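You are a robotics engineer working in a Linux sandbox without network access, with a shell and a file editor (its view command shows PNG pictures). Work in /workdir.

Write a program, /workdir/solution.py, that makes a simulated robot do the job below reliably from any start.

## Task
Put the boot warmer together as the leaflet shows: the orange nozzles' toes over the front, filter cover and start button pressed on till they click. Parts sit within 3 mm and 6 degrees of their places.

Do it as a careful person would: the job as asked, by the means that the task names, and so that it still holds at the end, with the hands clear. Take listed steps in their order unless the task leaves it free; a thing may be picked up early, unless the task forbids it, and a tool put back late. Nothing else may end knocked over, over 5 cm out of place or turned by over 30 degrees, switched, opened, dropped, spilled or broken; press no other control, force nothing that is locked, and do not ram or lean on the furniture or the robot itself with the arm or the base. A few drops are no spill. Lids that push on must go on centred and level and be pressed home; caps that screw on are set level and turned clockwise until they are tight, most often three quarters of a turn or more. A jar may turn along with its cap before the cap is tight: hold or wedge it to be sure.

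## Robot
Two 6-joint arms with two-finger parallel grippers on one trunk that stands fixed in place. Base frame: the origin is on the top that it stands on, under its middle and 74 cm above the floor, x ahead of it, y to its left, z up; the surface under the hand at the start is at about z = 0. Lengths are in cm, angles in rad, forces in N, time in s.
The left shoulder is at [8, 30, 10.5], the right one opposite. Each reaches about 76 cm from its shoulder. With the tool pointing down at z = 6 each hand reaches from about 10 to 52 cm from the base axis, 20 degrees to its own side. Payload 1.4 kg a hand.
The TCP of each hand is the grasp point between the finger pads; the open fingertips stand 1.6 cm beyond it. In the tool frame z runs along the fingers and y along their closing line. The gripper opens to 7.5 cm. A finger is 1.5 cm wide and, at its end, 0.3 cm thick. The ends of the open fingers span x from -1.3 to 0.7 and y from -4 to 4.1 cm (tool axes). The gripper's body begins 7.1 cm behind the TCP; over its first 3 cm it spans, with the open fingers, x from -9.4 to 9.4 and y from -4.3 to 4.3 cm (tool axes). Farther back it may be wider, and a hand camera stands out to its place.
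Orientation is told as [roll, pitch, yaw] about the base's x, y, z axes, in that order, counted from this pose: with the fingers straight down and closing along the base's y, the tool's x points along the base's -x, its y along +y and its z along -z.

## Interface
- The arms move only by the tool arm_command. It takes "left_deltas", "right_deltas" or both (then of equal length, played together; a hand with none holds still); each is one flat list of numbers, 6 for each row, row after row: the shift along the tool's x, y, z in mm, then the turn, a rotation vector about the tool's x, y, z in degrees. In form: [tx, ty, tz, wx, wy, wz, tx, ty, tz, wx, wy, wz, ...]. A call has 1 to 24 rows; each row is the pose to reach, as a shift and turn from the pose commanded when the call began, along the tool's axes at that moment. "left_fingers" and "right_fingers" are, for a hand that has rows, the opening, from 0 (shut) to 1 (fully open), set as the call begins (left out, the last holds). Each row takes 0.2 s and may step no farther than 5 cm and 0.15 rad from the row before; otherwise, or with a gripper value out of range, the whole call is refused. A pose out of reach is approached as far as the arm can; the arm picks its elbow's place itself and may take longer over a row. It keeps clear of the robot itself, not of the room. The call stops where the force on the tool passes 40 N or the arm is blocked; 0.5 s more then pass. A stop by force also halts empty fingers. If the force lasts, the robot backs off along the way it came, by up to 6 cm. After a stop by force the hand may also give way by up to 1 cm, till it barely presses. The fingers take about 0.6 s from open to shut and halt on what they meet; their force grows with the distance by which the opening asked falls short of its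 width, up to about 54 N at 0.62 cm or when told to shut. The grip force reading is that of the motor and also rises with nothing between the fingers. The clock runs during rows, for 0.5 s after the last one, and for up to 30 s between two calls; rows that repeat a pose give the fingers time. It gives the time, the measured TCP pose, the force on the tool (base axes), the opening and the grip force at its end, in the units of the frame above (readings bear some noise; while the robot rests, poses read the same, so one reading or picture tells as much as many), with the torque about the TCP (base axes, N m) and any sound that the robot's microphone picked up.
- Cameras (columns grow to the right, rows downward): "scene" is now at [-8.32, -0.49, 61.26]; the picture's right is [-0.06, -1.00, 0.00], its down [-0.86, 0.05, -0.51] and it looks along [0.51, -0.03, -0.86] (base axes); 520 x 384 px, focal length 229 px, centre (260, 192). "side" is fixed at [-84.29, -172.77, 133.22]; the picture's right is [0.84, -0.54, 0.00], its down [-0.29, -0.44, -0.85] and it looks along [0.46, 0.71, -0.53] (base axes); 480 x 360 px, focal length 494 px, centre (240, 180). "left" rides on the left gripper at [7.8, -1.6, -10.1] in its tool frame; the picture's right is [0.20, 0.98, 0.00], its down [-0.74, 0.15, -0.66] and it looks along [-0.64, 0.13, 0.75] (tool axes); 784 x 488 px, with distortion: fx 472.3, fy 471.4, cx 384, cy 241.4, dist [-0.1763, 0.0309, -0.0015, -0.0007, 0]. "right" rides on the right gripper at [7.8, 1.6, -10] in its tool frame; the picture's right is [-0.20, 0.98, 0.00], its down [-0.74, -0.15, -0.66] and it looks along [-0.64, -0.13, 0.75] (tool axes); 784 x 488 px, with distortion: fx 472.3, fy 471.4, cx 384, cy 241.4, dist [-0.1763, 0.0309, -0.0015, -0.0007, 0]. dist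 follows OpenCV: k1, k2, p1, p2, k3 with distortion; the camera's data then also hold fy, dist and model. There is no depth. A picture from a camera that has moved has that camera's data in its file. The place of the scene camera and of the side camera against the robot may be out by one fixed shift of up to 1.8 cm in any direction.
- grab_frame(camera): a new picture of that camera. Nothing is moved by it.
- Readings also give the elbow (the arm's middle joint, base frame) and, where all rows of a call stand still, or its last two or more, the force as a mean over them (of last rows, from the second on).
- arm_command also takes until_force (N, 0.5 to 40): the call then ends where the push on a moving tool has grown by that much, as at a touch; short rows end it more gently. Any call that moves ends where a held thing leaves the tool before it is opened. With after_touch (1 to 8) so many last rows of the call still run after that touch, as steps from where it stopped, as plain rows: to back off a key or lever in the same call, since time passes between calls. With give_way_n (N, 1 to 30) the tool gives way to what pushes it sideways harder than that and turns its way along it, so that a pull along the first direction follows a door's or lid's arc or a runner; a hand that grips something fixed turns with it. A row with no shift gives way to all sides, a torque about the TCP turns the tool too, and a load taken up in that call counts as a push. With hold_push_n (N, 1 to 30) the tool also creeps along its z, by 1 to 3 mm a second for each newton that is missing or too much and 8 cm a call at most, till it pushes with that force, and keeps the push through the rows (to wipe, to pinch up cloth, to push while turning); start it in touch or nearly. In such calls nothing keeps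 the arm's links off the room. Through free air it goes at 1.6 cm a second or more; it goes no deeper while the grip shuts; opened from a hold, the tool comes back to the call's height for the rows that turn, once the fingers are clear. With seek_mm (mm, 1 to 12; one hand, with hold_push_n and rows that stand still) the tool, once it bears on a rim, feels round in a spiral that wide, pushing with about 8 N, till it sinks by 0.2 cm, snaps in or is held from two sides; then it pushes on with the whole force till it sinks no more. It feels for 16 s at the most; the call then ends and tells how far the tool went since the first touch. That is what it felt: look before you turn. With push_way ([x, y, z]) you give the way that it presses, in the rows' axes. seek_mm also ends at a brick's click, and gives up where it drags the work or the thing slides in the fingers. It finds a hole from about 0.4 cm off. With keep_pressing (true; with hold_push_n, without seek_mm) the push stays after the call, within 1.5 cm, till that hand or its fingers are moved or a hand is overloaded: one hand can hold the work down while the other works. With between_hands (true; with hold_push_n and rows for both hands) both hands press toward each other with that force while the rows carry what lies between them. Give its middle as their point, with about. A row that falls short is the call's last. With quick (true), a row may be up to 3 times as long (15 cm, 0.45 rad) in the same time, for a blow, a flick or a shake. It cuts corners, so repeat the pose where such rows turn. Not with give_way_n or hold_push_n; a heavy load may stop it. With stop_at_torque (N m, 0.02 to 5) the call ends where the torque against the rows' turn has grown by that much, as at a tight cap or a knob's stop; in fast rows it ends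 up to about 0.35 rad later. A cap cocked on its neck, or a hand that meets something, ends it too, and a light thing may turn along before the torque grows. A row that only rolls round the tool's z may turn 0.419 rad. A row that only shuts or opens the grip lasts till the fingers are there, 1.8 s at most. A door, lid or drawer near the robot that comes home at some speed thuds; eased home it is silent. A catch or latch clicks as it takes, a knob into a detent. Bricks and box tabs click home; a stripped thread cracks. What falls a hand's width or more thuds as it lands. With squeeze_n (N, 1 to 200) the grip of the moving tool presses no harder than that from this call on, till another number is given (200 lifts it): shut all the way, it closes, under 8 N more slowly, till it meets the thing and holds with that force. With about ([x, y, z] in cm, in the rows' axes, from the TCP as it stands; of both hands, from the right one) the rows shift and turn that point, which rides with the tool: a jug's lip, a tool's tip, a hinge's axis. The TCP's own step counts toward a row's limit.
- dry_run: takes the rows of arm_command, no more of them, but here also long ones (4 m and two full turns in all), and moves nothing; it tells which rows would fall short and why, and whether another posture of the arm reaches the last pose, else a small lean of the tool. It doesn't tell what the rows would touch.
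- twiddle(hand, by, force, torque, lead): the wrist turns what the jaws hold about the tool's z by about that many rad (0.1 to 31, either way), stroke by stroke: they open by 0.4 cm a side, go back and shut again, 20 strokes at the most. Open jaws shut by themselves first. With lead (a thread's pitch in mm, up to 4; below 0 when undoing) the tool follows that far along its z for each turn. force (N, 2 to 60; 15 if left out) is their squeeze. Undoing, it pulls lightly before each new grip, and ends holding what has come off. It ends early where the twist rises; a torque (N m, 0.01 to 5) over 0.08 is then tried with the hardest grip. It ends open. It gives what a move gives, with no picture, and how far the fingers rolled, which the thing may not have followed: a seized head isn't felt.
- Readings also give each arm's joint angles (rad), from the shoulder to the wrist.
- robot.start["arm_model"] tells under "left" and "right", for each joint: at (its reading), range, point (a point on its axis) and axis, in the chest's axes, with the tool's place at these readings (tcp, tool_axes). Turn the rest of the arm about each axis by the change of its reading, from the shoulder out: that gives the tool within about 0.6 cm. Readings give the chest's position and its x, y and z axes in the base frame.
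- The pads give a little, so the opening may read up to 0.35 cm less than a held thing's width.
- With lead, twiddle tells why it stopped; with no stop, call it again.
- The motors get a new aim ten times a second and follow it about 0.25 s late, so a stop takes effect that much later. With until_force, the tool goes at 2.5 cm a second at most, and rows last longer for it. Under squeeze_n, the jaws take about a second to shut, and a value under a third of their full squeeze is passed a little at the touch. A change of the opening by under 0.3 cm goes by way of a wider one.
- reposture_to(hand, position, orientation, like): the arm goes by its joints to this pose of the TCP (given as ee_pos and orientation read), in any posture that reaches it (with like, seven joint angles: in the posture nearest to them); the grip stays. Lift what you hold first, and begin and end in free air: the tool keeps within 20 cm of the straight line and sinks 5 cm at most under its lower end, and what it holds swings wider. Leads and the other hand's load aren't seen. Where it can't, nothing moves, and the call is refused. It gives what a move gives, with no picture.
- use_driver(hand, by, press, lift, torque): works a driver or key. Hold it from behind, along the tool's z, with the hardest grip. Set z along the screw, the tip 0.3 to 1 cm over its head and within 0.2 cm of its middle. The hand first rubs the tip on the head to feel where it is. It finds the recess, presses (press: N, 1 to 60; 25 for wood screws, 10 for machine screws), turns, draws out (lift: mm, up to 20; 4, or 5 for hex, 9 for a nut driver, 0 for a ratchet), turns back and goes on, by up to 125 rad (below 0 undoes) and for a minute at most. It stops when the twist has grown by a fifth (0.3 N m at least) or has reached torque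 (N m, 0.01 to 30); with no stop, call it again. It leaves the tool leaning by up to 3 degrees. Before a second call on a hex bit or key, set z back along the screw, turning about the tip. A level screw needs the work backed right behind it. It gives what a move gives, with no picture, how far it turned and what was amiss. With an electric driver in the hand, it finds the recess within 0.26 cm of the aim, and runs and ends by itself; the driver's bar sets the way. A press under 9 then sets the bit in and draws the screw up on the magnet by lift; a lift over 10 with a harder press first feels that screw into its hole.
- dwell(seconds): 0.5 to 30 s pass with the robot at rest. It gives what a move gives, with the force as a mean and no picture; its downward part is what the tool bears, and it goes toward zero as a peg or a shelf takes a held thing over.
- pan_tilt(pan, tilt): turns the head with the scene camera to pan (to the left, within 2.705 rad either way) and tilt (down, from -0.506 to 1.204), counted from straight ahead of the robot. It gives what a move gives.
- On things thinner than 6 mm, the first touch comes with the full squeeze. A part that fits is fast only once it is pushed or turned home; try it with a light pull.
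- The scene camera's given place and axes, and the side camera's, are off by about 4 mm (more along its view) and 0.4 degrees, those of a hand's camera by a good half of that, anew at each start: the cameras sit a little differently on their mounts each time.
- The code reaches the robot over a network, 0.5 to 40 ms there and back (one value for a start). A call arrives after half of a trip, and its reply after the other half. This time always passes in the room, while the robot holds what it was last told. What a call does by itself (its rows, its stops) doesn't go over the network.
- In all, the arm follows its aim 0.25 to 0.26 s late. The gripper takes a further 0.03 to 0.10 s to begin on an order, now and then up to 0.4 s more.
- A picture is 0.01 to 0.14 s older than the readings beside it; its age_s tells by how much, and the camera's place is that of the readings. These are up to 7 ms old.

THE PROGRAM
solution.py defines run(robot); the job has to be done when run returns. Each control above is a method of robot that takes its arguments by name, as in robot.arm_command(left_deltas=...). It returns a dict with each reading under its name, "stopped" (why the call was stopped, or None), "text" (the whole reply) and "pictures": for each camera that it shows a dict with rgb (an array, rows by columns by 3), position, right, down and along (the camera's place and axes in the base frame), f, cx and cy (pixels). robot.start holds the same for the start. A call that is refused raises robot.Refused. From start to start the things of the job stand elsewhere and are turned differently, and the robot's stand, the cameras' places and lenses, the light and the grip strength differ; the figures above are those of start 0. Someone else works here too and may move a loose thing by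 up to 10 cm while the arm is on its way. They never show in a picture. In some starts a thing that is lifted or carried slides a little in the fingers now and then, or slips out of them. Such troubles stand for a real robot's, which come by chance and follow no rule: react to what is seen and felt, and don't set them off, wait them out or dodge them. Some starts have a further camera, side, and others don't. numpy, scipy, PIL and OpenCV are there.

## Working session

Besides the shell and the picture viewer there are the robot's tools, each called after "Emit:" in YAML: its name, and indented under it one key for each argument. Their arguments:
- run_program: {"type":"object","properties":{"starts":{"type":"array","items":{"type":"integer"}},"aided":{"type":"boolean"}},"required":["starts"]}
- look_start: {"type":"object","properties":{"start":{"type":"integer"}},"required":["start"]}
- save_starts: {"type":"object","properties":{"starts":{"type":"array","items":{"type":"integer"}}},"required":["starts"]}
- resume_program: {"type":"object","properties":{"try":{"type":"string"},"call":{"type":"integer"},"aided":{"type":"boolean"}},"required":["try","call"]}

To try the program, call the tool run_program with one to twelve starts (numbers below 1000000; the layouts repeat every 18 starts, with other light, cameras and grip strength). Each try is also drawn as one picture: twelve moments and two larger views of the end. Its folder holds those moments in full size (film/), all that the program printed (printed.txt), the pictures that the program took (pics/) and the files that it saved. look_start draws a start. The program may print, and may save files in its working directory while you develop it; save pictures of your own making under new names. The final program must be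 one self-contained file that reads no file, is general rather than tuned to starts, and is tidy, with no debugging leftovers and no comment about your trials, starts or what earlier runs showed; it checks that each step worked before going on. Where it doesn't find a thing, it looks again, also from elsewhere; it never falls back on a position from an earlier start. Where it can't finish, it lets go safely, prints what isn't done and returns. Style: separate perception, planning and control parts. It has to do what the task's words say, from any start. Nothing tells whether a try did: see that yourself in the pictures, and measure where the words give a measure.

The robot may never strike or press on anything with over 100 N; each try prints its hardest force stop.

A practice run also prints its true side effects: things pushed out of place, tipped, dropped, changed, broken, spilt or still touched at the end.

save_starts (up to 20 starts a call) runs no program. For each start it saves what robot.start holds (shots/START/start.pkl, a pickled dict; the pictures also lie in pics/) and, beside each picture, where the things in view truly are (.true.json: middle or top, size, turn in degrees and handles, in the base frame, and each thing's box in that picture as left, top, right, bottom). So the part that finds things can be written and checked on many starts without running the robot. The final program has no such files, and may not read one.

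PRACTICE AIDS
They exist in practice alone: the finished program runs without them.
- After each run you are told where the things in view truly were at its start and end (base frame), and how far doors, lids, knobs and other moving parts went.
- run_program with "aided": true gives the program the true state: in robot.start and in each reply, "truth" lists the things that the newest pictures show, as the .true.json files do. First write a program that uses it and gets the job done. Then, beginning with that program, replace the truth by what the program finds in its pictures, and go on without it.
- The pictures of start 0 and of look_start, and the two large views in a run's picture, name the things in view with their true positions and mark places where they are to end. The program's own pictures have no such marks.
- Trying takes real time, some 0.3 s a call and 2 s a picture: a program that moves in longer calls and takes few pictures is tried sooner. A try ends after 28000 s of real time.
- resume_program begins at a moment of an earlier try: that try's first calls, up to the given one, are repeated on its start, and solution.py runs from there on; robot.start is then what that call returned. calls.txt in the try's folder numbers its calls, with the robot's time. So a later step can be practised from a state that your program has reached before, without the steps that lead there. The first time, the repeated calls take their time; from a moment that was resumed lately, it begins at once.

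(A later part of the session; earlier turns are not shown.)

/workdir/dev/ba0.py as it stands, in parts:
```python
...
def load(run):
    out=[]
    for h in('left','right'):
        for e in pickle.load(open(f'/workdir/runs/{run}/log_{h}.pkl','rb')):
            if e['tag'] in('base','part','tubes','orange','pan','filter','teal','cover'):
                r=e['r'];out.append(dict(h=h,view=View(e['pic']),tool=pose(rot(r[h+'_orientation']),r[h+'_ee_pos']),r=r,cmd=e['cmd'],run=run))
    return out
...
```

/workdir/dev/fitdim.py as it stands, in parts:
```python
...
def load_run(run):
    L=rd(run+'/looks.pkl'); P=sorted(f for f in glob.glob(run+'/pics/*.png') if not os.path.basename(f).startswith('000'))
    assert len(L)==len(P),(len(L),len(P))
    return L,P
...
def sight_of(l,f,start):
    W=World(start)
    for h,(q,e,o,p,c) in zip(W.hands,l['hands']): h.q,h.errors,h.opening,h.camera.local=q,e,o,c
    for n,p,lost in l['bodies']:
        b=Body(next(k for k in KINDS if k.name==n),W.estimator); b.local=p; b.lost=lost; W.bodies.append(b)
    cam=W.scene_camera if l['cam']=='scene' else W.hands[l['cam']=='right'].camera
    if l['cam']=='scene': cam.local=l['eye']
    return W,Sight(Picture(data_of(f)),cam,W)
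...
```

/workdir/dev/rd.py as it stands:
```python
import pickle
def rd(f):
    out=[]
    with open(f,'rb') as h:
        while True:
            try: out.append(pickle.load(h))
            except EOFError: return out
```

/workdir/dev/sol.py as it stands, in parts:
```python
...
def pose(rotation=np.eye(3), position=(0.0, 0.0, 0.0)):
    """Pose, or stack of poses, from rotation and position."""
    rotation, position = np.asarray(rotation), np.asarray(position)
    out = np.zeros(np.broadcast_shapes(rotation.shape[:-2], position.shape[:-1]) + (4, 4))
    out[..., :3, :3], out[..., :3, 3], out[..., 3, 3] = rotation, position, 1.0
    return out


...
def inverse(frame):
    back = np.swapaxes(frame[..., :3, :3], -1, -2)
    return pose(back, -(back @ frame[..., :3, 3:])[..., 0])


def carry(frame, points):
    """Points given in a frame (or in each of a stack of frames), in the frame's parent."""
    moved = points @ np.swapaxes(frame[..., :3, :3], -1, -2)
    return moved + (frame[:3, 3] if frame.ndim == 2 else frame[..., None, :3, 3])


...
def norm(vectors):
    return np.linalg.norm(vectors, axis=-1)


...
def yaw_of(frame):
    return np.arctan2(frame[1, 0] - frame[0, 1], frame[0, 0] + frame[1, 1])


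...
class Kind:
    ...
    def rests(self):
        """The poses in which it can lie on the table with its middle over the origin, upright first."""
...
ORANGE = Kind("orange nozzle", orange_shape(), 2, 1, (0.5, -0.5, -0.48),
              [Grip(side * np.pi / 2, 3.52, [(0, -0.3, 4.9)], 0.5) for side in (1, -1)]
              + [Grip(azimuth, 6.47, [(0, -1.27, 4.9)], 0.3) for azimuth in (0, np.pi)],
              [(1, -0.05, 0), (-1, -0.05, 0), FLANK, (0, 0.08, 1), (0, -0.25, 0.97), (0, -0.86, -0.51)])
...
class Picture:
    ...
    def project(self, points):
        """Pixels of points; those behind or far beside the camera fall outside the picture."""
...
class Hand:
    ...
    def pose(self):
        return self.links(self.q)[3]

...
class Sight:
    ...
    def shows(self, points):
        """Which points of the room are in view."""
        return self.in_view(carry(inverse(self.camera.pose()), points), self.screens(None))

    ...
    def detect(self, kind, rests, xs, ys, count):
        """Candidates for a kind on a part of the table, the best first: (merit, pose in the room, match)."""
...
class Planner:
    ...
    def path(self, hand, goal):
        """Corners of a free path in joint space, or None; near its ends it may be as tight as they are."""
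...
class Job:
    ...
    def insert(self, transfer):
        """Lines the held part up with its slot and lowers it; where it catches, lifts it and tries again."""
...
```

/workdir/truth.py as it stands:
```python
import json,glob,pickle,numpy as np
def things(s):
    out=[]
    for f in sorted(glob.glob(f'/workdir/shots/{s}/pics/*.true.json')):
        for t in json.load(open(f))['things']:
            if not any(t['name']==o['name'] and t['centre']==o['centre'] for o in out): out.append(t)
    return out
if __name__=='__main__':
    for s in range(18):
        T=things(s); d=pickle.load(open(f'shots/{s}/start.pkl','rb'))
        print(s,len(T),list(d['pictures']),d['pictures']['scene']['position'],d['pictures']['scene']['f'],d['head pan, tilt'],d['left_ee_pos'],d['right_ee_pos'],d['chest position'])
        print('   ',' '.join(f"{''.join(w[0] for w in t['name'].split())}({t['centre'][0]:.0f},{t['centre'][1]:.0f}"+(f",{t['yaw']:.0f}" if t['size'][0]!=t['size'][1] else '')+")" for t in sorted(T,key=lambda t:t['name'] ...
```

```bash
cd /workdir && cat dev/dbg.py build.py dev/sm.py dev/lg.py
```

```text
import numpy as np, cv2, pickle, time, os
from scipy.spatial.transform import Rotation as Rot
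LOG=[None]; CAND=[]; TRACK=[]; ST=dict(n=0,calls=0,truth=None,t0=time.time(),job=None,data=None)
np.set_printoptions(suppress=True,linewidth=200)
SAVE=os.environ.get('NOSAVE') is None
def log(*a):
    if LOG[0] is None: LOG[0]=open('log.txt','w')
    print(*a,file=LOG[0],flush=True)
def start(job): ST['job']=job
def candidate(kind,level,match,colour,merit): CAND.append((kind.name,level,match.support,match.shown,colour,merit))
def name(b): return b.kind.name.split()[0 if b.kind.name.split()[0] not in('filter','start','drip') else 1][:5] if hasattr(b,'kind') else 'fing'
def tracked(sight,body,match,moved=None):
    if match: TRACK.append(f'{name(body)}:{match.support:.2f}/{match.shown:.1f}'+('*' if moved is not None else '')+('?' if getattr(body,'lost',0) else ''))
SEEN={}
def found(job):
    W=job.world; new=[b for b in W.bodies if not b.lost and SEEN.get(id(b),True)]
    for b in W.bodies: SEEN[id(b)]=b.lost
    if new or W.missing(): log('FOUND',*[f"{name(b)}{np.round(b.middle(),1)}t{np.degrees(np.arccos(np.clip(b.pose()[2,2],-1,1))):.0f}" for b in new],'MISSING',[k.name for k in W.missing()])
def frame(reply): ST['truth']=reply.get('truth'); ST['calls']+=1; ST['data']=reply['pictures']
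def tw(T): return np.r_[T[:3,3],np.degrees(Rot.from_matrix(T[:3,:3]).as_rotvec())]
def moved(arm,r,n,opt):
    ST['calls']+=1; h=arm.name; H=arm.hand
    ex={k:v for k,v in r.items() if not k.startswith(('left','right','chest','head')) and k not in('text','pictures','truth','time','stopped')}
    d=H.read_pose[:3,3]-arm.aim[:3,3]; a=np.degrees(Rot.from_matrix(H.read_pose[:3,:3]@arm.aim[:3,:3].T).as_rotvec())
    log(f"#{ST['calls']} {r['time']:.0f} {h[0]} n{n}",np.round(H.pose()[:3,3],2),'lag',np.round(d,2),np.round(a,1),'F',np.round(r[h+'_wrist_force']).astype(int),f"o{r[h+'_opening']} g{r[h+'_grip_force']:.0f}",{k.split('_')[-1]:(round(v,2) if isinstance(v,float) else v) for k,v in opt.items()} or '',r['stopped'] or '',ex or '')
    if r.get('truth'): ST['mtruth']=r['truth']
    with open('moves.pkl','ab') as f: pickle.dump(dict(h=h,aim=arm.aim,read=H.read_pose,r={k:v for k,v in r.items() if k!='pictures'},n=n,opt=opt,call=ST['calls']),f)
def transfer(T):
    if T is None: log('TRANSFER none'); return
    log(f"TRANSFER {T.body.kind.name} {T.hand.name} at {np.round(T.body.pose()[:3,3],1)} -> {'slot' if T.slot else 'table'} {np.round(T.goal[:3,3],1)} lean {np.degrees(np.arccos(np.clip(T.goal[2,2],-1,1))):.0f} tilt {np.degrees(np.arctan2(np.hypot(*T.grasp.tool[:2,2]),-T.grasp.tool[2,2])):.0f} wide {T.grasp.wide:.1f} cost {T.cost:.1f} real {time.time()-ST['t0']:.0f}s")
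NAME={'boot warmer base':'base','drip pan':'drip pan','long grey tube':'grey tube','short black tube':'black tube','orange boot nozzle':'orange nozzle','teal glove nozzle':'teal nozzle','air filter':'air filter','cedar cartridge':'cedar cartridge','filter cover':'filter cover','start button':'start button'}
def looked(job,sight):
    W=job.world; out=[]
    T=ST['truth']
    if isinstance(T,dict): T=T.get('things')
    for t in T or []:
        c=[b for b in W.bodies if b.kind.name==NAME.get(t['name'])]
        if c:
            b=min(c,key=lambda b:np.linalg.norm(b.middle()-t['centre'])); d=b.middle()-t['centre']
            if b.parent in W.hands or b.kind.name=='base' or np.linalg.norm(d)>1.5: out.append(f"{name(b)}{np.round(d,2)}t{t.get('tilt')}/{np.degrees(np.arccos(min(1,b.pose()[2,2]))):.1f}")
    for b in W.bodies:
        if b.lost: SEEN[id(b)]=True; out.append('LOST:'+name(b))
    log(f"#{ST['calls']} LOOK {ST['n']} {sight.camera.name}",' '.join(TRACK),'| err' if out else '',*out); TRACK.clear()
    if SAVE:
        os.makedirs('ov',exist_ok=True); cv2.imwrite(f"ov/{ST['n']:03d}.jpg",overlay(sight,scale=2 if sight.camera.name=='scene' else 1.5),[1,85])
        with open('looks.pkl','ab') as f: pickle.dump(dict(n=ST['n'],call=ST['calls'],cam=sight.camera.name,eye=sight.camera.pose(),truth=T,bodies=[(b.kind.name,b.pose(),b.lost) for b in W.bodies],hands=[(h.q.copy(),h.errors.copy(),h.opening,h.pose(),h.camera.local) for h in W.hands]),f)
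    ST['n']+=1
def overlay(sight,things=None,scale=2,gamma=0.7):
    pic=sight.picture; inv=np.linalg.inv
    im=cv2.resize(((pic.rgb[...,::-1]/255.)**gamma*255).astype('uint8'),None,fx=scale,fy=scale,interpolation=cv2.INTER_CUBIC)
    eye=sight.camera.pose()
    if things is None: things=[b for b in sight.world.bodies if not b.lost]+(sight.camera.parent.fingers() if sight.camera.name!='scene' else [])
    for b in things:
        P=inv(eye)@b.pose(); sm,_=sight.outline(b.shape,P,sight.screens(b))
        if len(sm)<2: continue
        u,n,L=sight.trace(b.shape,P,sm); o,c=pic.nearest_edges(u,n,b.shape.shade[sm],1.2)
        for p,a,g in zip(u,o,c): cv2.circle(im,tuple(np.round((p*scale+(scale-1)/2)*4).astype(int)),4,(0,255,0) if g>0.014 and abs(a)<1.1 else (0,0,255),-1,cv2.LINE_AA,2)
    return im[::-1,::-1].copy() if pic.lens.any() else im

# ---- checkpoints and experiments
import io
G={}
def _names():
    d={k:v for k,v in G.items() if isinstance(v,type) or callable(v) and getattr(v,'__module__','')==G['__name__']}
    for k in G['KINDS']: d['kind:'+k.name]=k; d['shape:'+k.name]=k.shape
    return d
def checkpoint(job):
    ids={id(v):k for k,v in _names().items()}; ids[id(job.robot)]='robot'
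    class P(pickle.Pickler):
        def persistent_id(self,o): return ids.get(id(o))
    os.makedirs('ck',exist_ok=True)
    with open(f"ck/{ST['calls']}.pkl",'wb') as f: P(f).dump(job)
    log('CHECKPOINT',ST['calls'])
def restore(path,robot):
    d=_names(); d['robot']=robot
    class U(pickle.Unpickler):
        def persistent_load(self,k): return d[k]
    ST['calls']=int(os.path.basename(path)[:-4]); job=U(open(path,'rb')).load(); ST['job']=job
    return job
def experiment(robot,g):
    G.update(g)
    if not os.path.exists('/workdir/dev/exp.py'): return False
    e=dict(g); exec(compile(open('/workdir/dev/exp.py').read(),'exp.py','exec'),e); e['experiment'](robot); return True
import glob,sys
final='final' in sys.argv
out=''
for f in sorted(glob.glob('/workdir/src/*.py')):
    out+=''.join(l for l in open(f) if not(final and l.rstrip().endswith('#dbg')))
open('/workdir/dev/sol.py','w').write(out)
if len(sys.argv)>1: open('/workdir/solution.py','w').write(out)
import sys,re
for run in sys.argv[1:]:
    print('==',run); n=0
    for i,l in enumerate(open(run+'/log.txt')):
        l=re.sub(r' +',' ',l.strip()).replace('[ ','[')
        if l.startswith(('TRANSFER','SETBACK','misfit','FOUND')) or 'heard' in l or 'stopped' in l: print(i,l[:210] if 'heard' not in l else l[:8]+l[l.index('F ['):])
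import sys,re
for l in open(sys.argv[1]+'/log.txt').read().split('\n')[int(sys.argv[2]) if len(sys.argv)>2 else 0:int(sys.argv[3]) if len(sys.argv)>3 else None]:
    if 'LOOK' in l:
        keep=sys.argv[4].split(',') if len(sys.argv)>4 else None
        if keep: l=' '.join(w for w in re.sub(r'\s+(?=[^\[]*\])',',',l).split() if not re.match(r'[a-z]+[:\[]',w) or any(w.startswith(k) for k in keep))
    print(re.sub(r'\[ ','[',re.sub(r' +',' ',l))[:200])
```

```bash
cd /workdir && python3 dev/sm.py runs/012_start19 | cut -c1-190; cat dev/fitdim.py | head -40; cat dev/t_det.py
```

```text
== runs/012_start19
8 FOUND base[33.8 19.4 3.4]t0 leafl[63. 11.4 12.5]t0 pan[40.8 39.8 0.8]t0 teal[22. 52.4 3.4]t0 teal[40.8 -6.5 3.4]t0 cedar[47.5 1.8 1.6]t0 grey[46.1 49.3 5.1]t0 air[19.4 2.1 1.6]t0 grey[34. 
11 FOUND MISSING ['orange nozzle', 'grey tube', 'black tube']
15 FOUND black[33.2 65.7 3.6]t0 grey[14.2 63. 5.2]t0 MISSING ['orange nozzle']
20 FOUND MISSING ['orange nozzle']
24 FOUND MISSING ['orange nozzle']
28 FOUND MISSING ['orange nozzle']
32 FOUND MISSING ['orange nozzle']
35 FOUND MISSING ['orange nozzle']
39 FOUND MISSING ['orange nozzle']
44 FOUND MISSING ['orange nozzle']
53 FOUND MISSING ['orange nozzle']
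54 TRANSFER drip pan left at [41.1 39.1 -0. ] -> slot [33.1 14.7 5. ] lean 0 tilt 10 wide 7.5 cost 0.2 real 154s
73 misfit drip pan 0.07 0.00 0.2
80 FOUND MISSING ['orange nozzle']
81 misfit drip pan 0.02 -0.06 3.2
82 misfit drip pan 0.02 -0.06 3.2
83 TRANSFER cedar cartridge left at [47.9 1.4 -0. ] -> slot [39.7 22.4 5.4] lean 0 tilt 20 wide 4.6 cost 0.5 real 200s
101 misfit cedar cartridge 0.09 0.44 0.2
108 FOUND MISSING ['orange nozzle']
109 misfit drip pan 0.31 -0.39 2.1
110 misfit drip pan 0.31 -0.39 2.1
111 TRANSFER air filter left at [19.7 1.6 -0. ] -> slot [43.8 21.4 5.4] lean 0 tilt 20 wide 5.4 cost 0.0 real 245s
129 misfit air filter 0.25 0.33 0.7
136 FOUND MISSING ['orange nozzle']
137 misfit drip pan 0.32 -0.41 2.2
138 misfit drip pan 0.32 -0.41 2.2
139 TRANSFER filter cover right at [44.1 -21.2 -0. ] -> table [23.5 -3. 0. ] lean 0 tilt 15 wide 7.5 cost 3.1 real 289s
159 FOUND MISSING ['orange nozzle']
160 misfit drip pan 0.26 -0.32 1.9
161 misfit drip pan 0.26 -0.32 1.9
162 TRANSFER filter cover left at [23.5 -3.1 -0. ] -> slot [41.7 22. 5.3] lean 0 tilt 10 wide 7.5 cost 0.0 real 325s
184 misfit filter cover 0.15 0.35 0.3
192 FOUND orang[25.4 -14.3 3.2]t0 MISSING []
193 misfit drip pan 0.20 -0.23 1.2
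194 misfit drip pan 0.20 -0.23 1.2
200 #160 307F [-2 1 6] o0.0 g0 {'heard': 'snap'}
206 misfit drip pan 0.21 -0.23 1.1
207 misfit drip pan 0.21 -0.23 1.1
208 TRANSFER start button left at [25.4 57.9 -0. ] -> slot [25.6 25.7 5.2] lean 0 tilt 10 wide 5.0 cost 0.0 real 400s
229 misfit start button 0.05 0.12 0.6
237 misfit drip pan 0.20 -0.16 0.7
238 misfit drip pan 0.20 -0.16 0.7
245 #197 364F [0 -1 12] o0.0 g12 {'heard': 'snap'}
251 misfit drip pan 0.20 -0.17 0.7
252 misfit drip pan 0.20 -0.17 0.7
253 TRANSFER grey tube left at [14.1 62.4 -0. ] -> slot [43.4 12.4 5.4] lean 0 tilt 20 wide 6.2 cost 0.0 real 479s
270 misfit grey tube 0.18 0.21 0.2
277 misfit drip pan 0.20 -0.17 0.7
278 misfit drip pan 0.20 -0.17 0.7
279 TRANSFER grey tube left at [34.1 2.8 -0. ] -> slot [36.4 14. 5.4] lean 0 tilt 20 wide 6.2 cost 0.0 real 525s
295 misfit grey tube 0.19 0.01 0.3
302 TRANSFER grey tube left at [45.9 48.5 0. ] -> slot [29.3 15.5 5.4] lean 0 tilt 20 wide 6.2 cost 0.0 real 570s
318 misfit grey tube 0.22 -0.01 0.3
325 TRANSFER grey tube right at [47.8 -4.8 0. ] -> slot [22.2 17. 5.4] lean 0 tilt 30 wide 6.2 cost 0.1 real 616s
344 misfit grey tube 0.12 0.09 0.2
352 TRANSFER teal nozzle left at [41. -6.8 -0. ] -> slot [36.4 13.9 13.9] lean 0 tilt 30 wide 6.2 cost 0.1 real 671s
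369 misfit teal nozzle 0.03 -0.01 0.2
376 TRANSFER teal nozzle left at [22. 51.5 0. ] -> slot [29.3 15.5 13.9] lean 0 tilt 20 wide 6.2 cost 0.2 real 717s
393 misfit teal nozzle 0.08 0.01 0.2
401 TRANSFER black tube left at [32.9 65.1 -0. ] -> slot [43.4 12.3 13.9] lean 0 tilt 30 wide 6.2 cost 0.2 real 769s
418 misfit black tube 0.10 0.06 0.3
425 TRANSFER black tube right at [30.3 -21.1 -0. ] -> slot [22.3 17.1 14. ] lean 0 tilt 40 wide 6.2 cost 0.6 real 817s
442 misfit black tube 0.12 0.22 0.3
449 FOUND butto[25.3 25.7 6. ]t0 MISSING []
450 TRANSFER orange nozzle left at [21.8 43.4 0. ] -> table [34.6 40.9 0. ] lean 0 tilt 0 wide 5.7 cost 4.1 real 879s
470 misfit start button 0.11 0.03 2.7
471 misfit start button 0.11 0.03 2.7
472 TRANSFER orange nozzle left at [34.7 40.7 0. ] -> slot [43.2 12.5 19.4] lean 0 tilt 40 wide 7.5 cost 0.9 real 915s
488 misfit orange nozzle 0.17 0.24 0.7
495 misfit start button 0.09 0.02 2.7
496 misfit start button 0.09 0.02 2.7
497 TRANSFER orange nozzle left at [26.7 -14.6 -0. ] -> table [28.9 -11.6 0. ] lean 0 tilt 30 wide 5.7 cost 4.4 real 967s
516 misfit start button 0.07 0.00 2.9
517 misfit start button 0.07 0.00 2.9
518 TRANSFER orange nozzle right at [29. -11.9 -0. ] -> slot [22.2 17.2 19.5] lean 0 tilt 50 wide 5.7 cost 0.7 real 1007s
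550 misfit orange nozzle 0.23 0.18 1.1
554 misfit orange nozzle 0.13 0.09 4.2
555 SETBACK the orange nozzle has not stayed in its place
559 misfit start button 0.03 -0.06 3.5
560 misfit start button 0.03 -0.06 3.5
561 misfit black tube 0.23 0.15 3.3
562 misfit black tube 0.23 0.15 3.3
563 misfit orange nozzle 0.13 0.09 4.1
566 misfit orange nozzle 0.17 0.23 5.8
568 TRANSFER orange nozzle right at [22. 16.9 19.6] -> slot [22. 17.1 19.4] lean 4 tilt 70 wide 5.7 cost 1.5 real 1100s
598 misfit orange nozzle 0.21 0.05 0.5
605 misfit start button 0.05 -0.07 3.4
606 misfit start button 0.05 -0.07 3.4
"""fit shape parameters on stored looks"""
import sys,os,json,glob; sys.path.insert(0,'/workdir/dev'); os.environ['NOSAVE']='1'
import numpy as np, pickle, cv2, sol, dbg
from sol import *
from rd import rd
from PIL import Image
np.set_printoptions(suppress=True,linewidth=200,precision=3)
def load_run(run):
    L=rd(run+'/looks.pkl'); P=sorted(f for f in glob.glob(run+'/pics/*.png') if not os.path.basename(f).startswith('000'))
    assert len(L)==len(P),(len(L),len(P))
    return L,P
def data_of(f):
    d=json.load(open(f[:-4]+'.json')); d['rgb']=np.array(Image.open(f).convert('RGB')); return d
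def sight_of(l,f,start):
    W=World(start)
    for h,(q,e,o,p,c) in zip(W.hands,l['hands']): h.q,h.errors,h.opening,h.camera.local=q,e,o,c
    for n,p,lost in l['bodies']:
        b=Body(next(k for k in KINDS if k.name==n),W.estimator); b.local=p; b.lost=lost; W.bodies.append(b)
    cam=W.scene_camera if l['cam']=='scene' else W.hands[l['cam']=='right'].camera
    if l['cam']=='scene': cam.local=l['eye']
    return W,Sight(Picture(data_of(f)),cam,W)
def resid(s,shape,placed,screens,cov=spreads(0.15,1.0)):
    m=s.fit(shape,placed,cov,screens)
    if m is None: return None,None,None
    sm,_=s.outline(shape,m.pose,screens); u,n,L=s.trace(shape,m.pose,sm); o,c=s.picture.nearest_edges(u,n,shape.shade[sm],1.5)
    return m,(np.minimum(o*o,2.0**2)*(c>0.014)+4*(c<=0.014))@L/L.sum(),(sm,u,n,o,c)
import sol,pickle,cv2,numpy as np,time,sys,dbg
from sol import *
sys.path.insert(0,'..')
from truth import things
NAME={'boot warmer base':BASE,'drip pan':PAN,'long grey tube':GREY,'short black tube':BLACK,'orange boot nozzle':ORANGE,'teal glove nozzle':TEAL,'air filter':FILTER,'cedar cartridge':CEDAR,'filter cover':COVER,'start button':BUTTON}
def truth_poses(T):
    out=[]
    for t in T:
        if t['name'] not in NAME: continue
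        k=NAME[t['name']];P=shift(t['centre'][0],t['centre'][1],0)@turn('z',t['yaw']*DEG)
        if k is ORANGE: P=P@shift(y=1.3)
        out.append((k,P))
    return out
if __name__=='__main__':
    ALL=[]
    for s in map(int,sys.argv[1:]):
        d=pickle.load(open(f'../shots/{s}/start.pkl','rb')); W=World(d); t=time.time(); dbg.CAND.clear()
        S=W.sight(W.scene_camera,d['pictures']['scene']); W.discover(S)
        T=truth_poses(things(s)); out=[]
        for b in W.bodies:
            if b.kind is LEAFLET: out.append(f'L{np.round(b.pose()[:2,3])}'); continue
            e=[(norm(P[:2,3]-b.pose()[:2,3]),np.degrees(yaw_of(inverse(P)@b.pose()))) for k,P in T if k is b.kind]
            e,a=min(e) if e else (99,0)
            if b.kind.symmetry: a=(a+180/b.kind.symmetry)%(360/b.kind.symmetry)-180/b.kind.symmetry
            else: a=0
            if e>2 or abs(a)>8: out.append(f'BAD {b.kind.name} {np.round(b.pose()[:2,3])} {e:.1f} {a:.0f}')
        print(s,f'{time.time()-t:.1f}s',len(W.bodies),out,'missing',[k.name.split()[0] for k in W.missing()])
        for n,P,su,sh,c,m in dbg.CAND:
            ok=any(k.name==n and norm(Q[:2,3]-P[:2,3])<2.4 and (k.symmetry==0 or np.cos(k.symmetry*yaw_of(inverse(Q)@P))>.9) for k,Q in T)
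            ALL.append((s,n,ok,su,sh,c,m,P[:2,3]))
    pickle.dump(ALL,open('cand.pkl','wb'))
```

```bash
cd /workdir && python3 dev/lg.py runs/012_start19 73 82 base,pan; python3 dev/lg.py runs/012_start19 545 568 base,orang,black,grey; python3 dev/lg.py runs/012_start19 8 20 x; ls runs/012_start19/ov | head -3
```

```text
 misfit drip pan 0.07 0.00 0.2
#61 144 l n3 [33.05 14.86 6.6 ] lag [-0.13 0.02 0.13] [0.3 0.3 -0.2] F [-1 0 1] o6.96 g0 {'fingers': 0.92} 
#62 146 l n7 [32.26 15.2 12.56] lag [0.13 0.12 -0.32] [0.3 0.6 -0. ] F [-5 2 -4] o6.96 g0 
#63 LOOK 19 left base:0.87/0.4 pan:0.96/0.5 | err base[-0.29,0.42,-0.15]t0/0.0
CHECKPOINT 63
#64 150 l n15 [33.24 44.06 39.37] lag [0.11 0.02 -0.16] [-0.5 0.2 0.1] F [0 -2 -1] o6.96 g0 
#65 LOOK 20 scene base:0.87/0.9 pan:0.89/0.6* | err base[-0.26,0.4,-0.15]t0/0.0
FOUND MISSING ['orange nozzle']
 misfit drip pan 0.02 -0.06 3.2
#453 755 r n4 [21.71 17.25 25.16] lag [-0.08 -0.06 -0.62] [-0.8 0.6 -0.1] F [2 2 2] o3.53 g33 
#454 756 r n4 [21.79 17.29 24.74] lag [0.02 0.04 -0.16] [-0.1 0.2 -0.1] F [0 2 2] o3.53 g33 
#455 757 r n3 [21.63 17.19 24.68] lag [-0.05 0.03 0.23] [0.4 -0.1 -0. ] F [0 -2 -1] o3.53 g34 
#456 LOOK 145 right orang:0.87/0.8 black:0.60/0.1 | err base[-0.64,0.53,-0.13]t0/0.1 orang[-0.6,0.37,0.09]t4/4.8
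#457 LOOK 146 scene base:0.95/0.2 orang:0.78/0.5 grey:0.93/0.5 grey:0.90/0.3 black:0.91/0.3 | err base[-0.63,0.55,-0.13]t0/0.1 orang[-0.59,0.39,0.09]t4/4.8
 misfit orange nozzle 0.23 0.18 1.1
#458 759 r n3 [21.66 17.24 24.58] lag [-0.08 0.05 0.12] [0.3 -0.1 -0. ] F [0 1 0] o4.82 g0 {'fingers': 0.64} 
#459 761 r n7 [20.5 12.55 28.28] lag [0.07 0.3 -0.2 ] [0.1 -0.1 -0.2] F [0 2 -1] o4.82 g0 
#460 LOOK 147 right orang:0.84/0.8 orang:0.94/0.2 | err base[-0.58,0.45,-0.13]t0/0.1
 misfit orange nozzle 0.13 0.09 4.2
SETBACK the orange nozzle has not stayed in its place
CHECKPOINT 460
#461 766 r n21 [32.47 -43.49 40.1 ] lag [-0.09 -0.19 0. ] [-0.1 0.3 0.1] F [1 0 1] o4.82 g0 
#462 LOOK 148 scene base:0.97/0.2 grey:0.89/0.5 orang:0.85/1.0 grey:0.95/0.4 grey:0.89/0.3 black:0.92/0.4 grey:0.93/0.3 orang:0.89/1.0 black:0.99/0.3 | err base[-0.63,0.54,-0.13]t0/0.1
 misfit start button 0.03 -0.06 3.5
 misfit start button 0.03 -0.06 3.5
 misfit black tube 0.23 0.15 3.3
 misfit black tube 0.23 0.15 3.3
 misfit orange nozzle 0.13 0.09 4.1
#463 772 r n20 [17.35 6.25 29.25] lag [-0.03 0.05 -0.33] [0.1 -0. 0. ] F [0 0 0] o7.49 g0 {'fingers': 1.0} 
#464 LOOK 149 right base:0.98/0.0 orang:0.88/1.0 grey:0.65/0.2 black:0.86/0.4 grey:0.80/0.3 grey:0.85/0.4 orang:0.89/1.0 black:0.85/0.5 | err base[-0.65,0.53,-0.13]t0/0.1
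 misfit orange nozzle 0.17 0.23 5.8
#465 777 r n20 [32.56 -43.21 39.96] lag [-0.02 0.1 -0.14] [-0. 0.4 -0.3] F [1 -2 4] o7.49 g0 
FOUND base[33.8 19.4 3.4]t0 leafl[63. 11.4 12.5]t0 pan[40.8 39.8 0.8]t0 teal[22. 52.4 3.4]t0 teal[40.8 -6.5 3.4]t0 cedar[47.5 1.8 1.6]t0 grey[46.1 49.3 5.1]t0 air[19.4 2.1 1.6]t0 grey[34. 3.1 5.1]t0 b
#8 21 r n16 [13.43 -41.45 16.85] lag [0.05 0.07 0.03] [-0.1 -0.3 0.1] F [3 0 3] o7.49 g0 {'fingers': 1.0} 
#9 LOOK 1 right | err
FOUND MISSING ['orange nozzle', 'grey tube', 'black tube']
#10 28 r n16 [33.77 -43.47 38.18] lag [-0.19 0.02 -0.29] [0.2 0.4 -0.3] F [-1 0 -2] o7.49 g0 
#11 34 r n24 [22.39 1.29 17.89] lag [-0.02 0.05 -0.14] [-0.4 -0.2 -0.4] F [1 1 0] o7.49 g0 {'fingers': 1.0} 
#12 LOOK 2 right | err
FOUND black[33.2 65.7 3.6]t0 grey[14.2 63. 5.2]t0 MISSING ['orange nozzle']
#13 41 r n24 [32.77 -42.88 40. ] lag [-0.03 0.05 0.15] [-0. 0.4 0.2] F [1 1 1] o7.49 g0 
#14 47 l n24 [27.94 -17.29 14.9 ] lag [0.03 -0.22 0.04] [-0.3 -0.1 0.2] F [-6 10 -5] o7.49 g0 {'fingers': 1.0} 
#15 48 l n4 [19.44 -21.16 11.16] lag [-0.04 -0.13 0.32] [-0.1 -0.4 0.2] F [5 -9 4] o7.49 g0 {'fingers': 1.0} 
#16 LOOK 3 left | err
000.jpg
001.jpg
002.jpg
```

```bash
cd /workdir/dev && cat > /tmp/a.py <<'E'
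import sys; sys.path.insert(0,'/workdir/dev')
from rd import rd
import numpy as np
np.set_printoptions(suppress=True,precision=2,linewidth=200)
L=rd('/workdir/runs/012_start19/looks.pkl')
for l in L[136:]:
    T=l['truth']; s=f"{l['n']} {l['cam']} "
    for t in T:
        if t['name'] in('orange boot nozzle','short black tube','long grey tube') and np.hypot(t['centre'][0]-22.7,t['centre'][1]-16.7)<3: s+=f" {t['name'].split()[1][:4]}{t['centre']}t{t.get('tilt')}y{t.get('yaw')}"
    s+='\n      est'
    for n,p,lost in l['bodies']:
        if n in('orange nozzle','black tube','grey tube') and np.hypot(p[0,3]-22.2,p[1,3]-17.1)<3: s+=f" {n[:4]}{p[:3,3]}{np.degrees(p[:2,2])}"
    print(s)
E
python3 /tmp/a.py
```

```text
136 scene  grey[22.8, 16.7, 10.6]t0y50.0 blac[22.8, 16.8, 17.6]t0y-166.0
      est blac[22.21 17.23 13.98][0.14 0.23] grey[22.25 17.27  5.51][-0.07 -0.4 ]
137 right  grey[22.8, 16.7, 10.6]t0y50.0 blac[22.8, 16.8, 17.6]t0y-166.0
      est blac[22.27 17.97 13.94][-0.22 -2.19] grey[22.19 17.    5.22][-0.06 -0.42]
138 right  grey[22.8, 16.7, 10.6]t0y50.0 blac[22.8, 16.8, 17.6]t0y-166.0
      est blac[22.27 18.06 13.97][-0.13 -2.75] grey[22.2  17.03  5.19][-0.03  0.35]
139 right  grey[22.8, 16.7, 10.6]t0y50.0 blac[22.8, 16.8, 17.6]t0y-166.0 boot[23.1, 18.3, 27.1]t2y167.0
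      est blac[22.26 18.06 13.97][-0.13 -2.75] grey[22.19 17.04  5.19][-0.03  0.35] oran[22.18 17.61 23.93][-0.53 -3.52]
140 right  grey[22.8, 16.7, 10.6]t0y50.0 blac[22.8, 16.8, 17.6]t0y-166.0 boot[23.3, 18.9, 24.5]t1y168.0
      est blac[22.28 18.04 13.98][ 0.05 -4.96] grey[22.21 17.03  5.2 ][-0.01  0.36] oran[22.36 18.16 21.36][-0.12 -2.45]
141 right  grey[22.8, 16.7, 10.6]t0y50.0 blac[22.8, 16.8, 17.6]t0y-166.0 boot[23.3, 18.4, 25.3]t5y168.0
      est blac[22.29 17.95 13.95][ 0.29 -4.37] grey[22.24 17.04  5.2 ][-0.01  0.37] oran[22.32 17.8  22.16][-0.45 -6.3 ]
142 scene  grey[22.8, 16.7, 10.6]t0y50.0 blac[22.8, 16.8, 17.6]t0y-166.0 boot[23.3, 18.4, 25.3]t5y168.0
      est blac[22.37 17.4  13.74][-2.84 -1.5 ] grey[22.26 17.3   5.24][-0.12 -0.66] oran[22.33 17.83 22.15][-0.49 -6.31]
143 right  grey[22.8, 16.7, 10.6]t0y50.0 blac[22.8, 16.8, 17.6]t0y-166.0 boot[22.9, 18.1, 24.7]t2y168.0
      est blac[22.36 17.4  13.74][-2.83 -1.5 ] grey[22.25 17.3   5.24][-0.12 -0.66] oran[22.12 17.27 21.57][-2.51 -1.56]
144 scene  grey[22.8, 16.7, 10.6]t0y50.0 blac[22.8, 16.8, 17.6]t0y-166.0 boot[22.9, 18.1, 24.7]t2y168.0
      est blac[22.42 17.32 13.72][-4.1  -0.86] grey[22.27 17.35  5.25][-0.14 -1.  ] oran[22.13 17.28 21.57][-2.55 -1.57]
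145 right  grey[22.8, 16.8, 10.6]t1y50.0 blac[22.7, 16.9, 17.6]t1y-166.0 boot[22.7, 18.2, 22.7]t4y168.0
      est blac[22.36 17.37 13.91][-3.57 -1.8 ] grey[22.23 17.32  5.25][-0.14 -1.03] oran[22.08 17.41 19.58][-4.53 -1.45]
146 scene  grey[22.8, 16.8, 10.6]t1y50.0 blac[22.7, 16.9, 17.6]t1y-166.0 boot[22.7, 18.2, 22.7]t4y168.0
      est blac[22.35 17.38 13.91][-3.48 -1.69] grey[22.24 17.36  5.25][-0.16 -1.11] oran[22.09 17.43 19.59][-4.54 -1.47]
147 right  grey[22.8, 16.7, 10.6]t0y50.0 blac[22.8, 16.8, 17.6]t0y-167.0 boot[23.1, 17.9, 22.6]t0y163.0
      est blac[22.4  17.35 13.91][-3.49 -1.71] grey[22.28 17.33  5.25][-0.18 -1.1 ] oran[22.18 17.17 19.49][-1.04 -1.72]
148 scene  grey[22.8, 16.7, 10.6]t0y50.0 blac[22.8, 16.8, 17.6]t0y-167.0 boot[23.1, 17.9, 22.6]t0y163.0
      est blac[22.34 17.38 13.9 ][-3.45 -1.54] grey[22.23 17.38  5.25][-0.18 -1.25] oran[22.13 17.23 19.49][-1.05 -1.75]
149 right  grey[22.8, 16.7, 10.6]t0y50.0 blac[22.8, 16.8, 17.6]t0y-167.0 boot[23.1, 17.9, 22.6]t0y163.0
      est blac[22.27 17.37 13.89][-2.45 -2.62] grey[22.23 17.32  5.26][-0.17 -1.24] oran[22.   16.94 19.6 ][-0.65 -0.41]
150 right  grey[22.8, 16.7, 10.6]t0y50.0 blac[22.8, 16.8, 17.6]t0y-167.0 boot[23.1, 17.9, 22.6]t0y163.0
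      est blac[22.26 17.37 13.89][-2.45 -2.61] grey[22.21 17.33  5.26][-0.17 -1.24] oran[21.97 16.91 19.45][-0.94 -1.93]
151 right  grey[22.8, 16.7, 10.6]t0y50.0 blac[22.8, 16.8, 17.6]t0y-167.0 boot[23.1, 17.9, 22.6]t0y163.0
      est blac[22.21 17.3  13.96][-2.2  -2.66] grey[22.21 17.32  5.26][-0.16 -1.24] oran[21.99 17.02 19.4 ][-0.14  0.59]
152 right  grey[22.8, 16.7, 10.6]t0y50.0 blac[22.8, 16.8, 17.6]t0y-165.0 boot[22.6, 17.9, 26.3]t3y167.0
      est blac[22.22 17.29 13.96][-2.2  -2.66] grey[22.22 17.31  5.26][-0.16 -1.24] oran[21.84 17.17 23.03][-1.81 -1.75]
153 right  grey[22.8, 16.7, 10.6]t0y50.0 blac[22.8, 16.8, 17.6]t0y-165.0 boot[22.7, 17.7, 25.0]t4y168.0
      est blac[22.31 17.27 13.93][-1.54 -2.12] grey[22.34 17.33  5.26][-0.16 -1.25] oran[21.83 16.88 21.8 ][-2.02 -2.09]
154 right  grey[22.8, 16.7, 10.6]t0y50.0 blac[22.8, 16.8, 17.6]t0y-165.0 boot[23.2, 18.1, 25.8]t5y168.0
      est blac[22.3  17.28 13.93][-1.54 -2.12] grey[22.33 17.34  5.26][-0.16 -1.25] oran[22.46 17.42 22.48][-2.29 -3.92]
155 scene  grey[22.8, 16.7, 10.6]t0y50.0 blac[22.8, 16.8, 17.6]t0y-165.0 boot[23.2, 18.1, 25.8]t5y168.0
      est blac[22.29 17.28 13.93][-1.53 -2.09] grey[22.32 17.36  5.26][-0.15 -1.35] oran[22.46 17.44 22.48][-2.3  -3.99]
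156 right  grey[22.8, 16.7, 10.6]t0y50.0 blac[22.8, 16.8, 17.6]t0y-165.0 boot[23.1, 17.8, 25.1]t4y168.0
      est blac[22.28 17.29 13.93][-1.53 -2.09] grey[22.31 17.36  5.26][-0.15 -1.35] oran[22.28 17.08 21.96][-1.84 -2.21]
157 scene  grey[22.8, 16.7, 10.6]t0y50.0 blac[22.8, 16.8, 17.6]t0y-165.0 boot[23.1, 17.8, 25.1]t4y168.0
      est blac[22.28 17.28 13.93][-1.53 -2.06] grey[22.31 17.38  5.26][-0.15 -1.44] oran[22.29 17.09 21.97][-1.85 -2.23]
158 right  grey[22.8, 16.7, 10.5]t0y50.0 blac[22.8, 16.8, 17.5]t0y-165.0 boot[22.9, 18.0, 22.8]t3y169.0
      est blac[22.22 17.21 13.94][-1.35 -1.73] grey[22.28 17.34  5.26][-0.15 -1.45] oran[22.12 17.26 19.49][-1.57 -2.04]
159 scene  grey[22.8, 16.7, 10.5]t0y50.0 blac[22.8, 16.8, 17.5]t0y-165.0 boot[22.9, 18.0, 22.8]t3y169.0
      est blac[22.22 17.23 13.94][-1.35 -1.72] grey[22.29 17.38  5.26][-0.15 -1.52] oran[22.12 17.28 19.49][-1.57 -2.06]
160 right  grey[22.8, 16.7, 10.6]t0y50.0 blac[22.8, 16.8, 17.6]t0y-165.0 boot[23.0, 18.0, 22.6]t0y169.0
      est blac[22.24 17.22 13.94][-1.35 -1.72] grey[22.31 17.36  5.26][-0.15 -1.52] oran[22.09 17.14 19.46][-0.68 -2.44]
161 scene  grey[22.8, 16.7, 10.6]t0y50.0 blac[22.8, 16.8, 17.6]t0y-165.0 boot[23.0, 18.0, 22.6]t0y169.0
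      est blac[22.2  17.26 13.94][-1.36 -1.71] grey[22.26 17.41  5.26][-0.14 -1.6 ] oran[22.06 17.22 19.47][-0.68 -2.54]
```

```bash
cd /workdir && grep -E "LOOK (137|138|140|142) " runs/012_start19/log.txt | cut -c1-260; python3 - <<'E'
import cv2
a=[cv2.imread(f'/workdir/runs/012_start19/ov/{n}.jpg') for n in (137,140)]
a=[cv2.resize(x,None,fx=0.62,fy=0.62,interpolation=cv2.INTER_AREA) for x in a]
cv2.imwrite('/workdir/v/a.jpg',cv2.hconcat(a))
E
```

```text
#428 LOOK 137 right base:0.89/0.2 pan:0.88/0.4 orang:0.82/0.8 grey:0.87/0.4 grey:0.94/0.6* grey:0.87/0.6 cover:0.71/0.2 black:0.91/0.8* orang:0.85/0.9 black:0.88/0.6 butto:0.84/0.3 | err base[-0.65  0.55 -0.13]t0/0.0
#430 LOOK 138 right base:0.90/0.2 pan:0.97/0.4 orang:0.87/0.9 grey:0.95/0.2 grey:0.75/0.7 grey:0.88/0.2 grey:0.85/0.5 cover:0.66/0.1 black:0.87/0.5 orang:0.83/0.6 teal:0.92/0.3 black:0.91/0.6 butto:0.54/0.3 | err base[-0.66  0.55 -0.13]t0/0.1
#438 LOOK 140 right orang:0.87/0.8 black:0.61/0.1 teal:0.94/0.2 | err base[-0.64  0.55 -0.13]t0/0.1 orang[-0.67  0.36  0.07]t1/2.5
#447 LOOK 142 scene base:0.97/0.2 pan:0.67/0.2 orang:0.77/0.6 grey:0.88/0.6 grey:0.94/0.4 grey:0.89/0.1 black:0.69/0.7* teal:0.92/0.2 butto:0.80/1.0 | err base[-0.61  0.57 -0.13]t0/0.1 orang[-0.72  0.31  0.13]t5/6.3
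```

View /workdir/v/a.jpg

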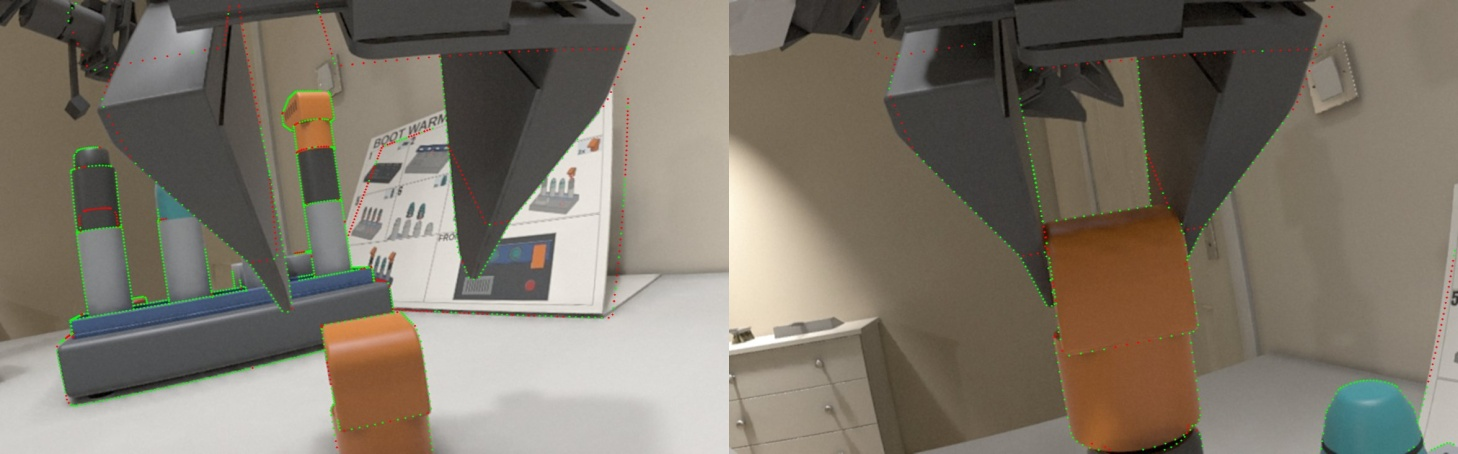

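```bash
cd /workdir && python3 build.py && cat > /tmp/b.py <<'E'
import sys; sys.path.insert(0,'/workdir/dev')
from fitdim import *
L,P=load_run('/workdir/runs/012_start19')
start=pickle.load(open('/workdir/shots/1/start.pkl','rb'))
for n in (0,1,3,4,5,6,7,8,9,16,20):
    l=L[n]; W,s=sight_of(l,P[n],start); dbg.CAND.clear()
    p=np.array([[25.4,-14.3,3.2]])
    vis=s.shows(p); px=s.picture.project(carry(inverse(s.camera.pose()),p))
    s.detect(ORANGE,ORANGE.rests()[:1],*W.TABLE,10)
    print(n,l['cam'],vis,px,[(np.round(c[1][:2,3],1),round(np.degrees(yaw_of(c[1]))),np.round(c[2:],2)) for c in dbg.CAND if norm(c[1][:2,3]-[26,-14.5])<5])
im=cv2.imread(P[0]); cv2.imwrite('/workdir/v/a.png',cv2.resize(im[100:300,220:460],None,fx=3,fy=3,interpolation=cv2.INTER_CUBIC))
E
python3 /tmp/b.py
```

```text
0 scene [ True] [[354.185 239.889]] [(array([ 26.7, -14.4]), -104, array([0.79, 1.  , 0.36, 0.64])), (array([ 24.3, -13.8]), 75, array([0.72, 1.  , 0.37, 0.59])), (array([ 25. , -14.1]), 76, array([0.52, 1.  , 0.42, 0.45])), (array([ 27.7, -14.8]), -104, array([0.75, 1.  , 0.38, 0.62])), (array([ 24.5, -13.6]), -104, array([0.82, 1.  , 0.21, 0.54]))]
1 right [False] [[ 9.194e+07 -1.006e+09]] []
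3 left [False] [[ 526.622 -463.559]] []
4 left [False] [[-1.759e+08 -2.640e+09]] []
5 right [False] [[ 267.548 -198.128]] []
6 right [False] [[-1.378e+08 -1.222e+08]] []
7 right [False] [[ 5.201e+08 -1.141e+09]] []
8 left [False] [[-277.516   40.079]] []
9 right [False] [[ 5.566e+07 -4.158e+08]] []
16 left [False] [[-393.697  -86.508]] []
20 scene [ True] [[352.902 240.122]] [(array([ 27.1, -14.8]), -104, array([0.78, 1.  , 0.36, 0.63])), (array([ 24.7, -14.2]), 76, array([0.71, 1.  , 0.4 , 0.6 ])), (array([ 25.1, -14.1]), -104, array([0.55, 1.  , 0.22, 0.37])), (array([ 23.9, -13.9]), 74, array([0.49, 1.  , 0.37, 0.4 ])), (array([ 26.5, -14.9]), 74, array([0.54, 1.  , 0.29, 0.4 ])), (array([ 24.4, -14.2]), 173, array([0.42, 1.  , 0.21, 0.27])), (array([ 24.8, -13.8]), -16, array([0.46, 1.  , 0.28, 0.33]))]
```

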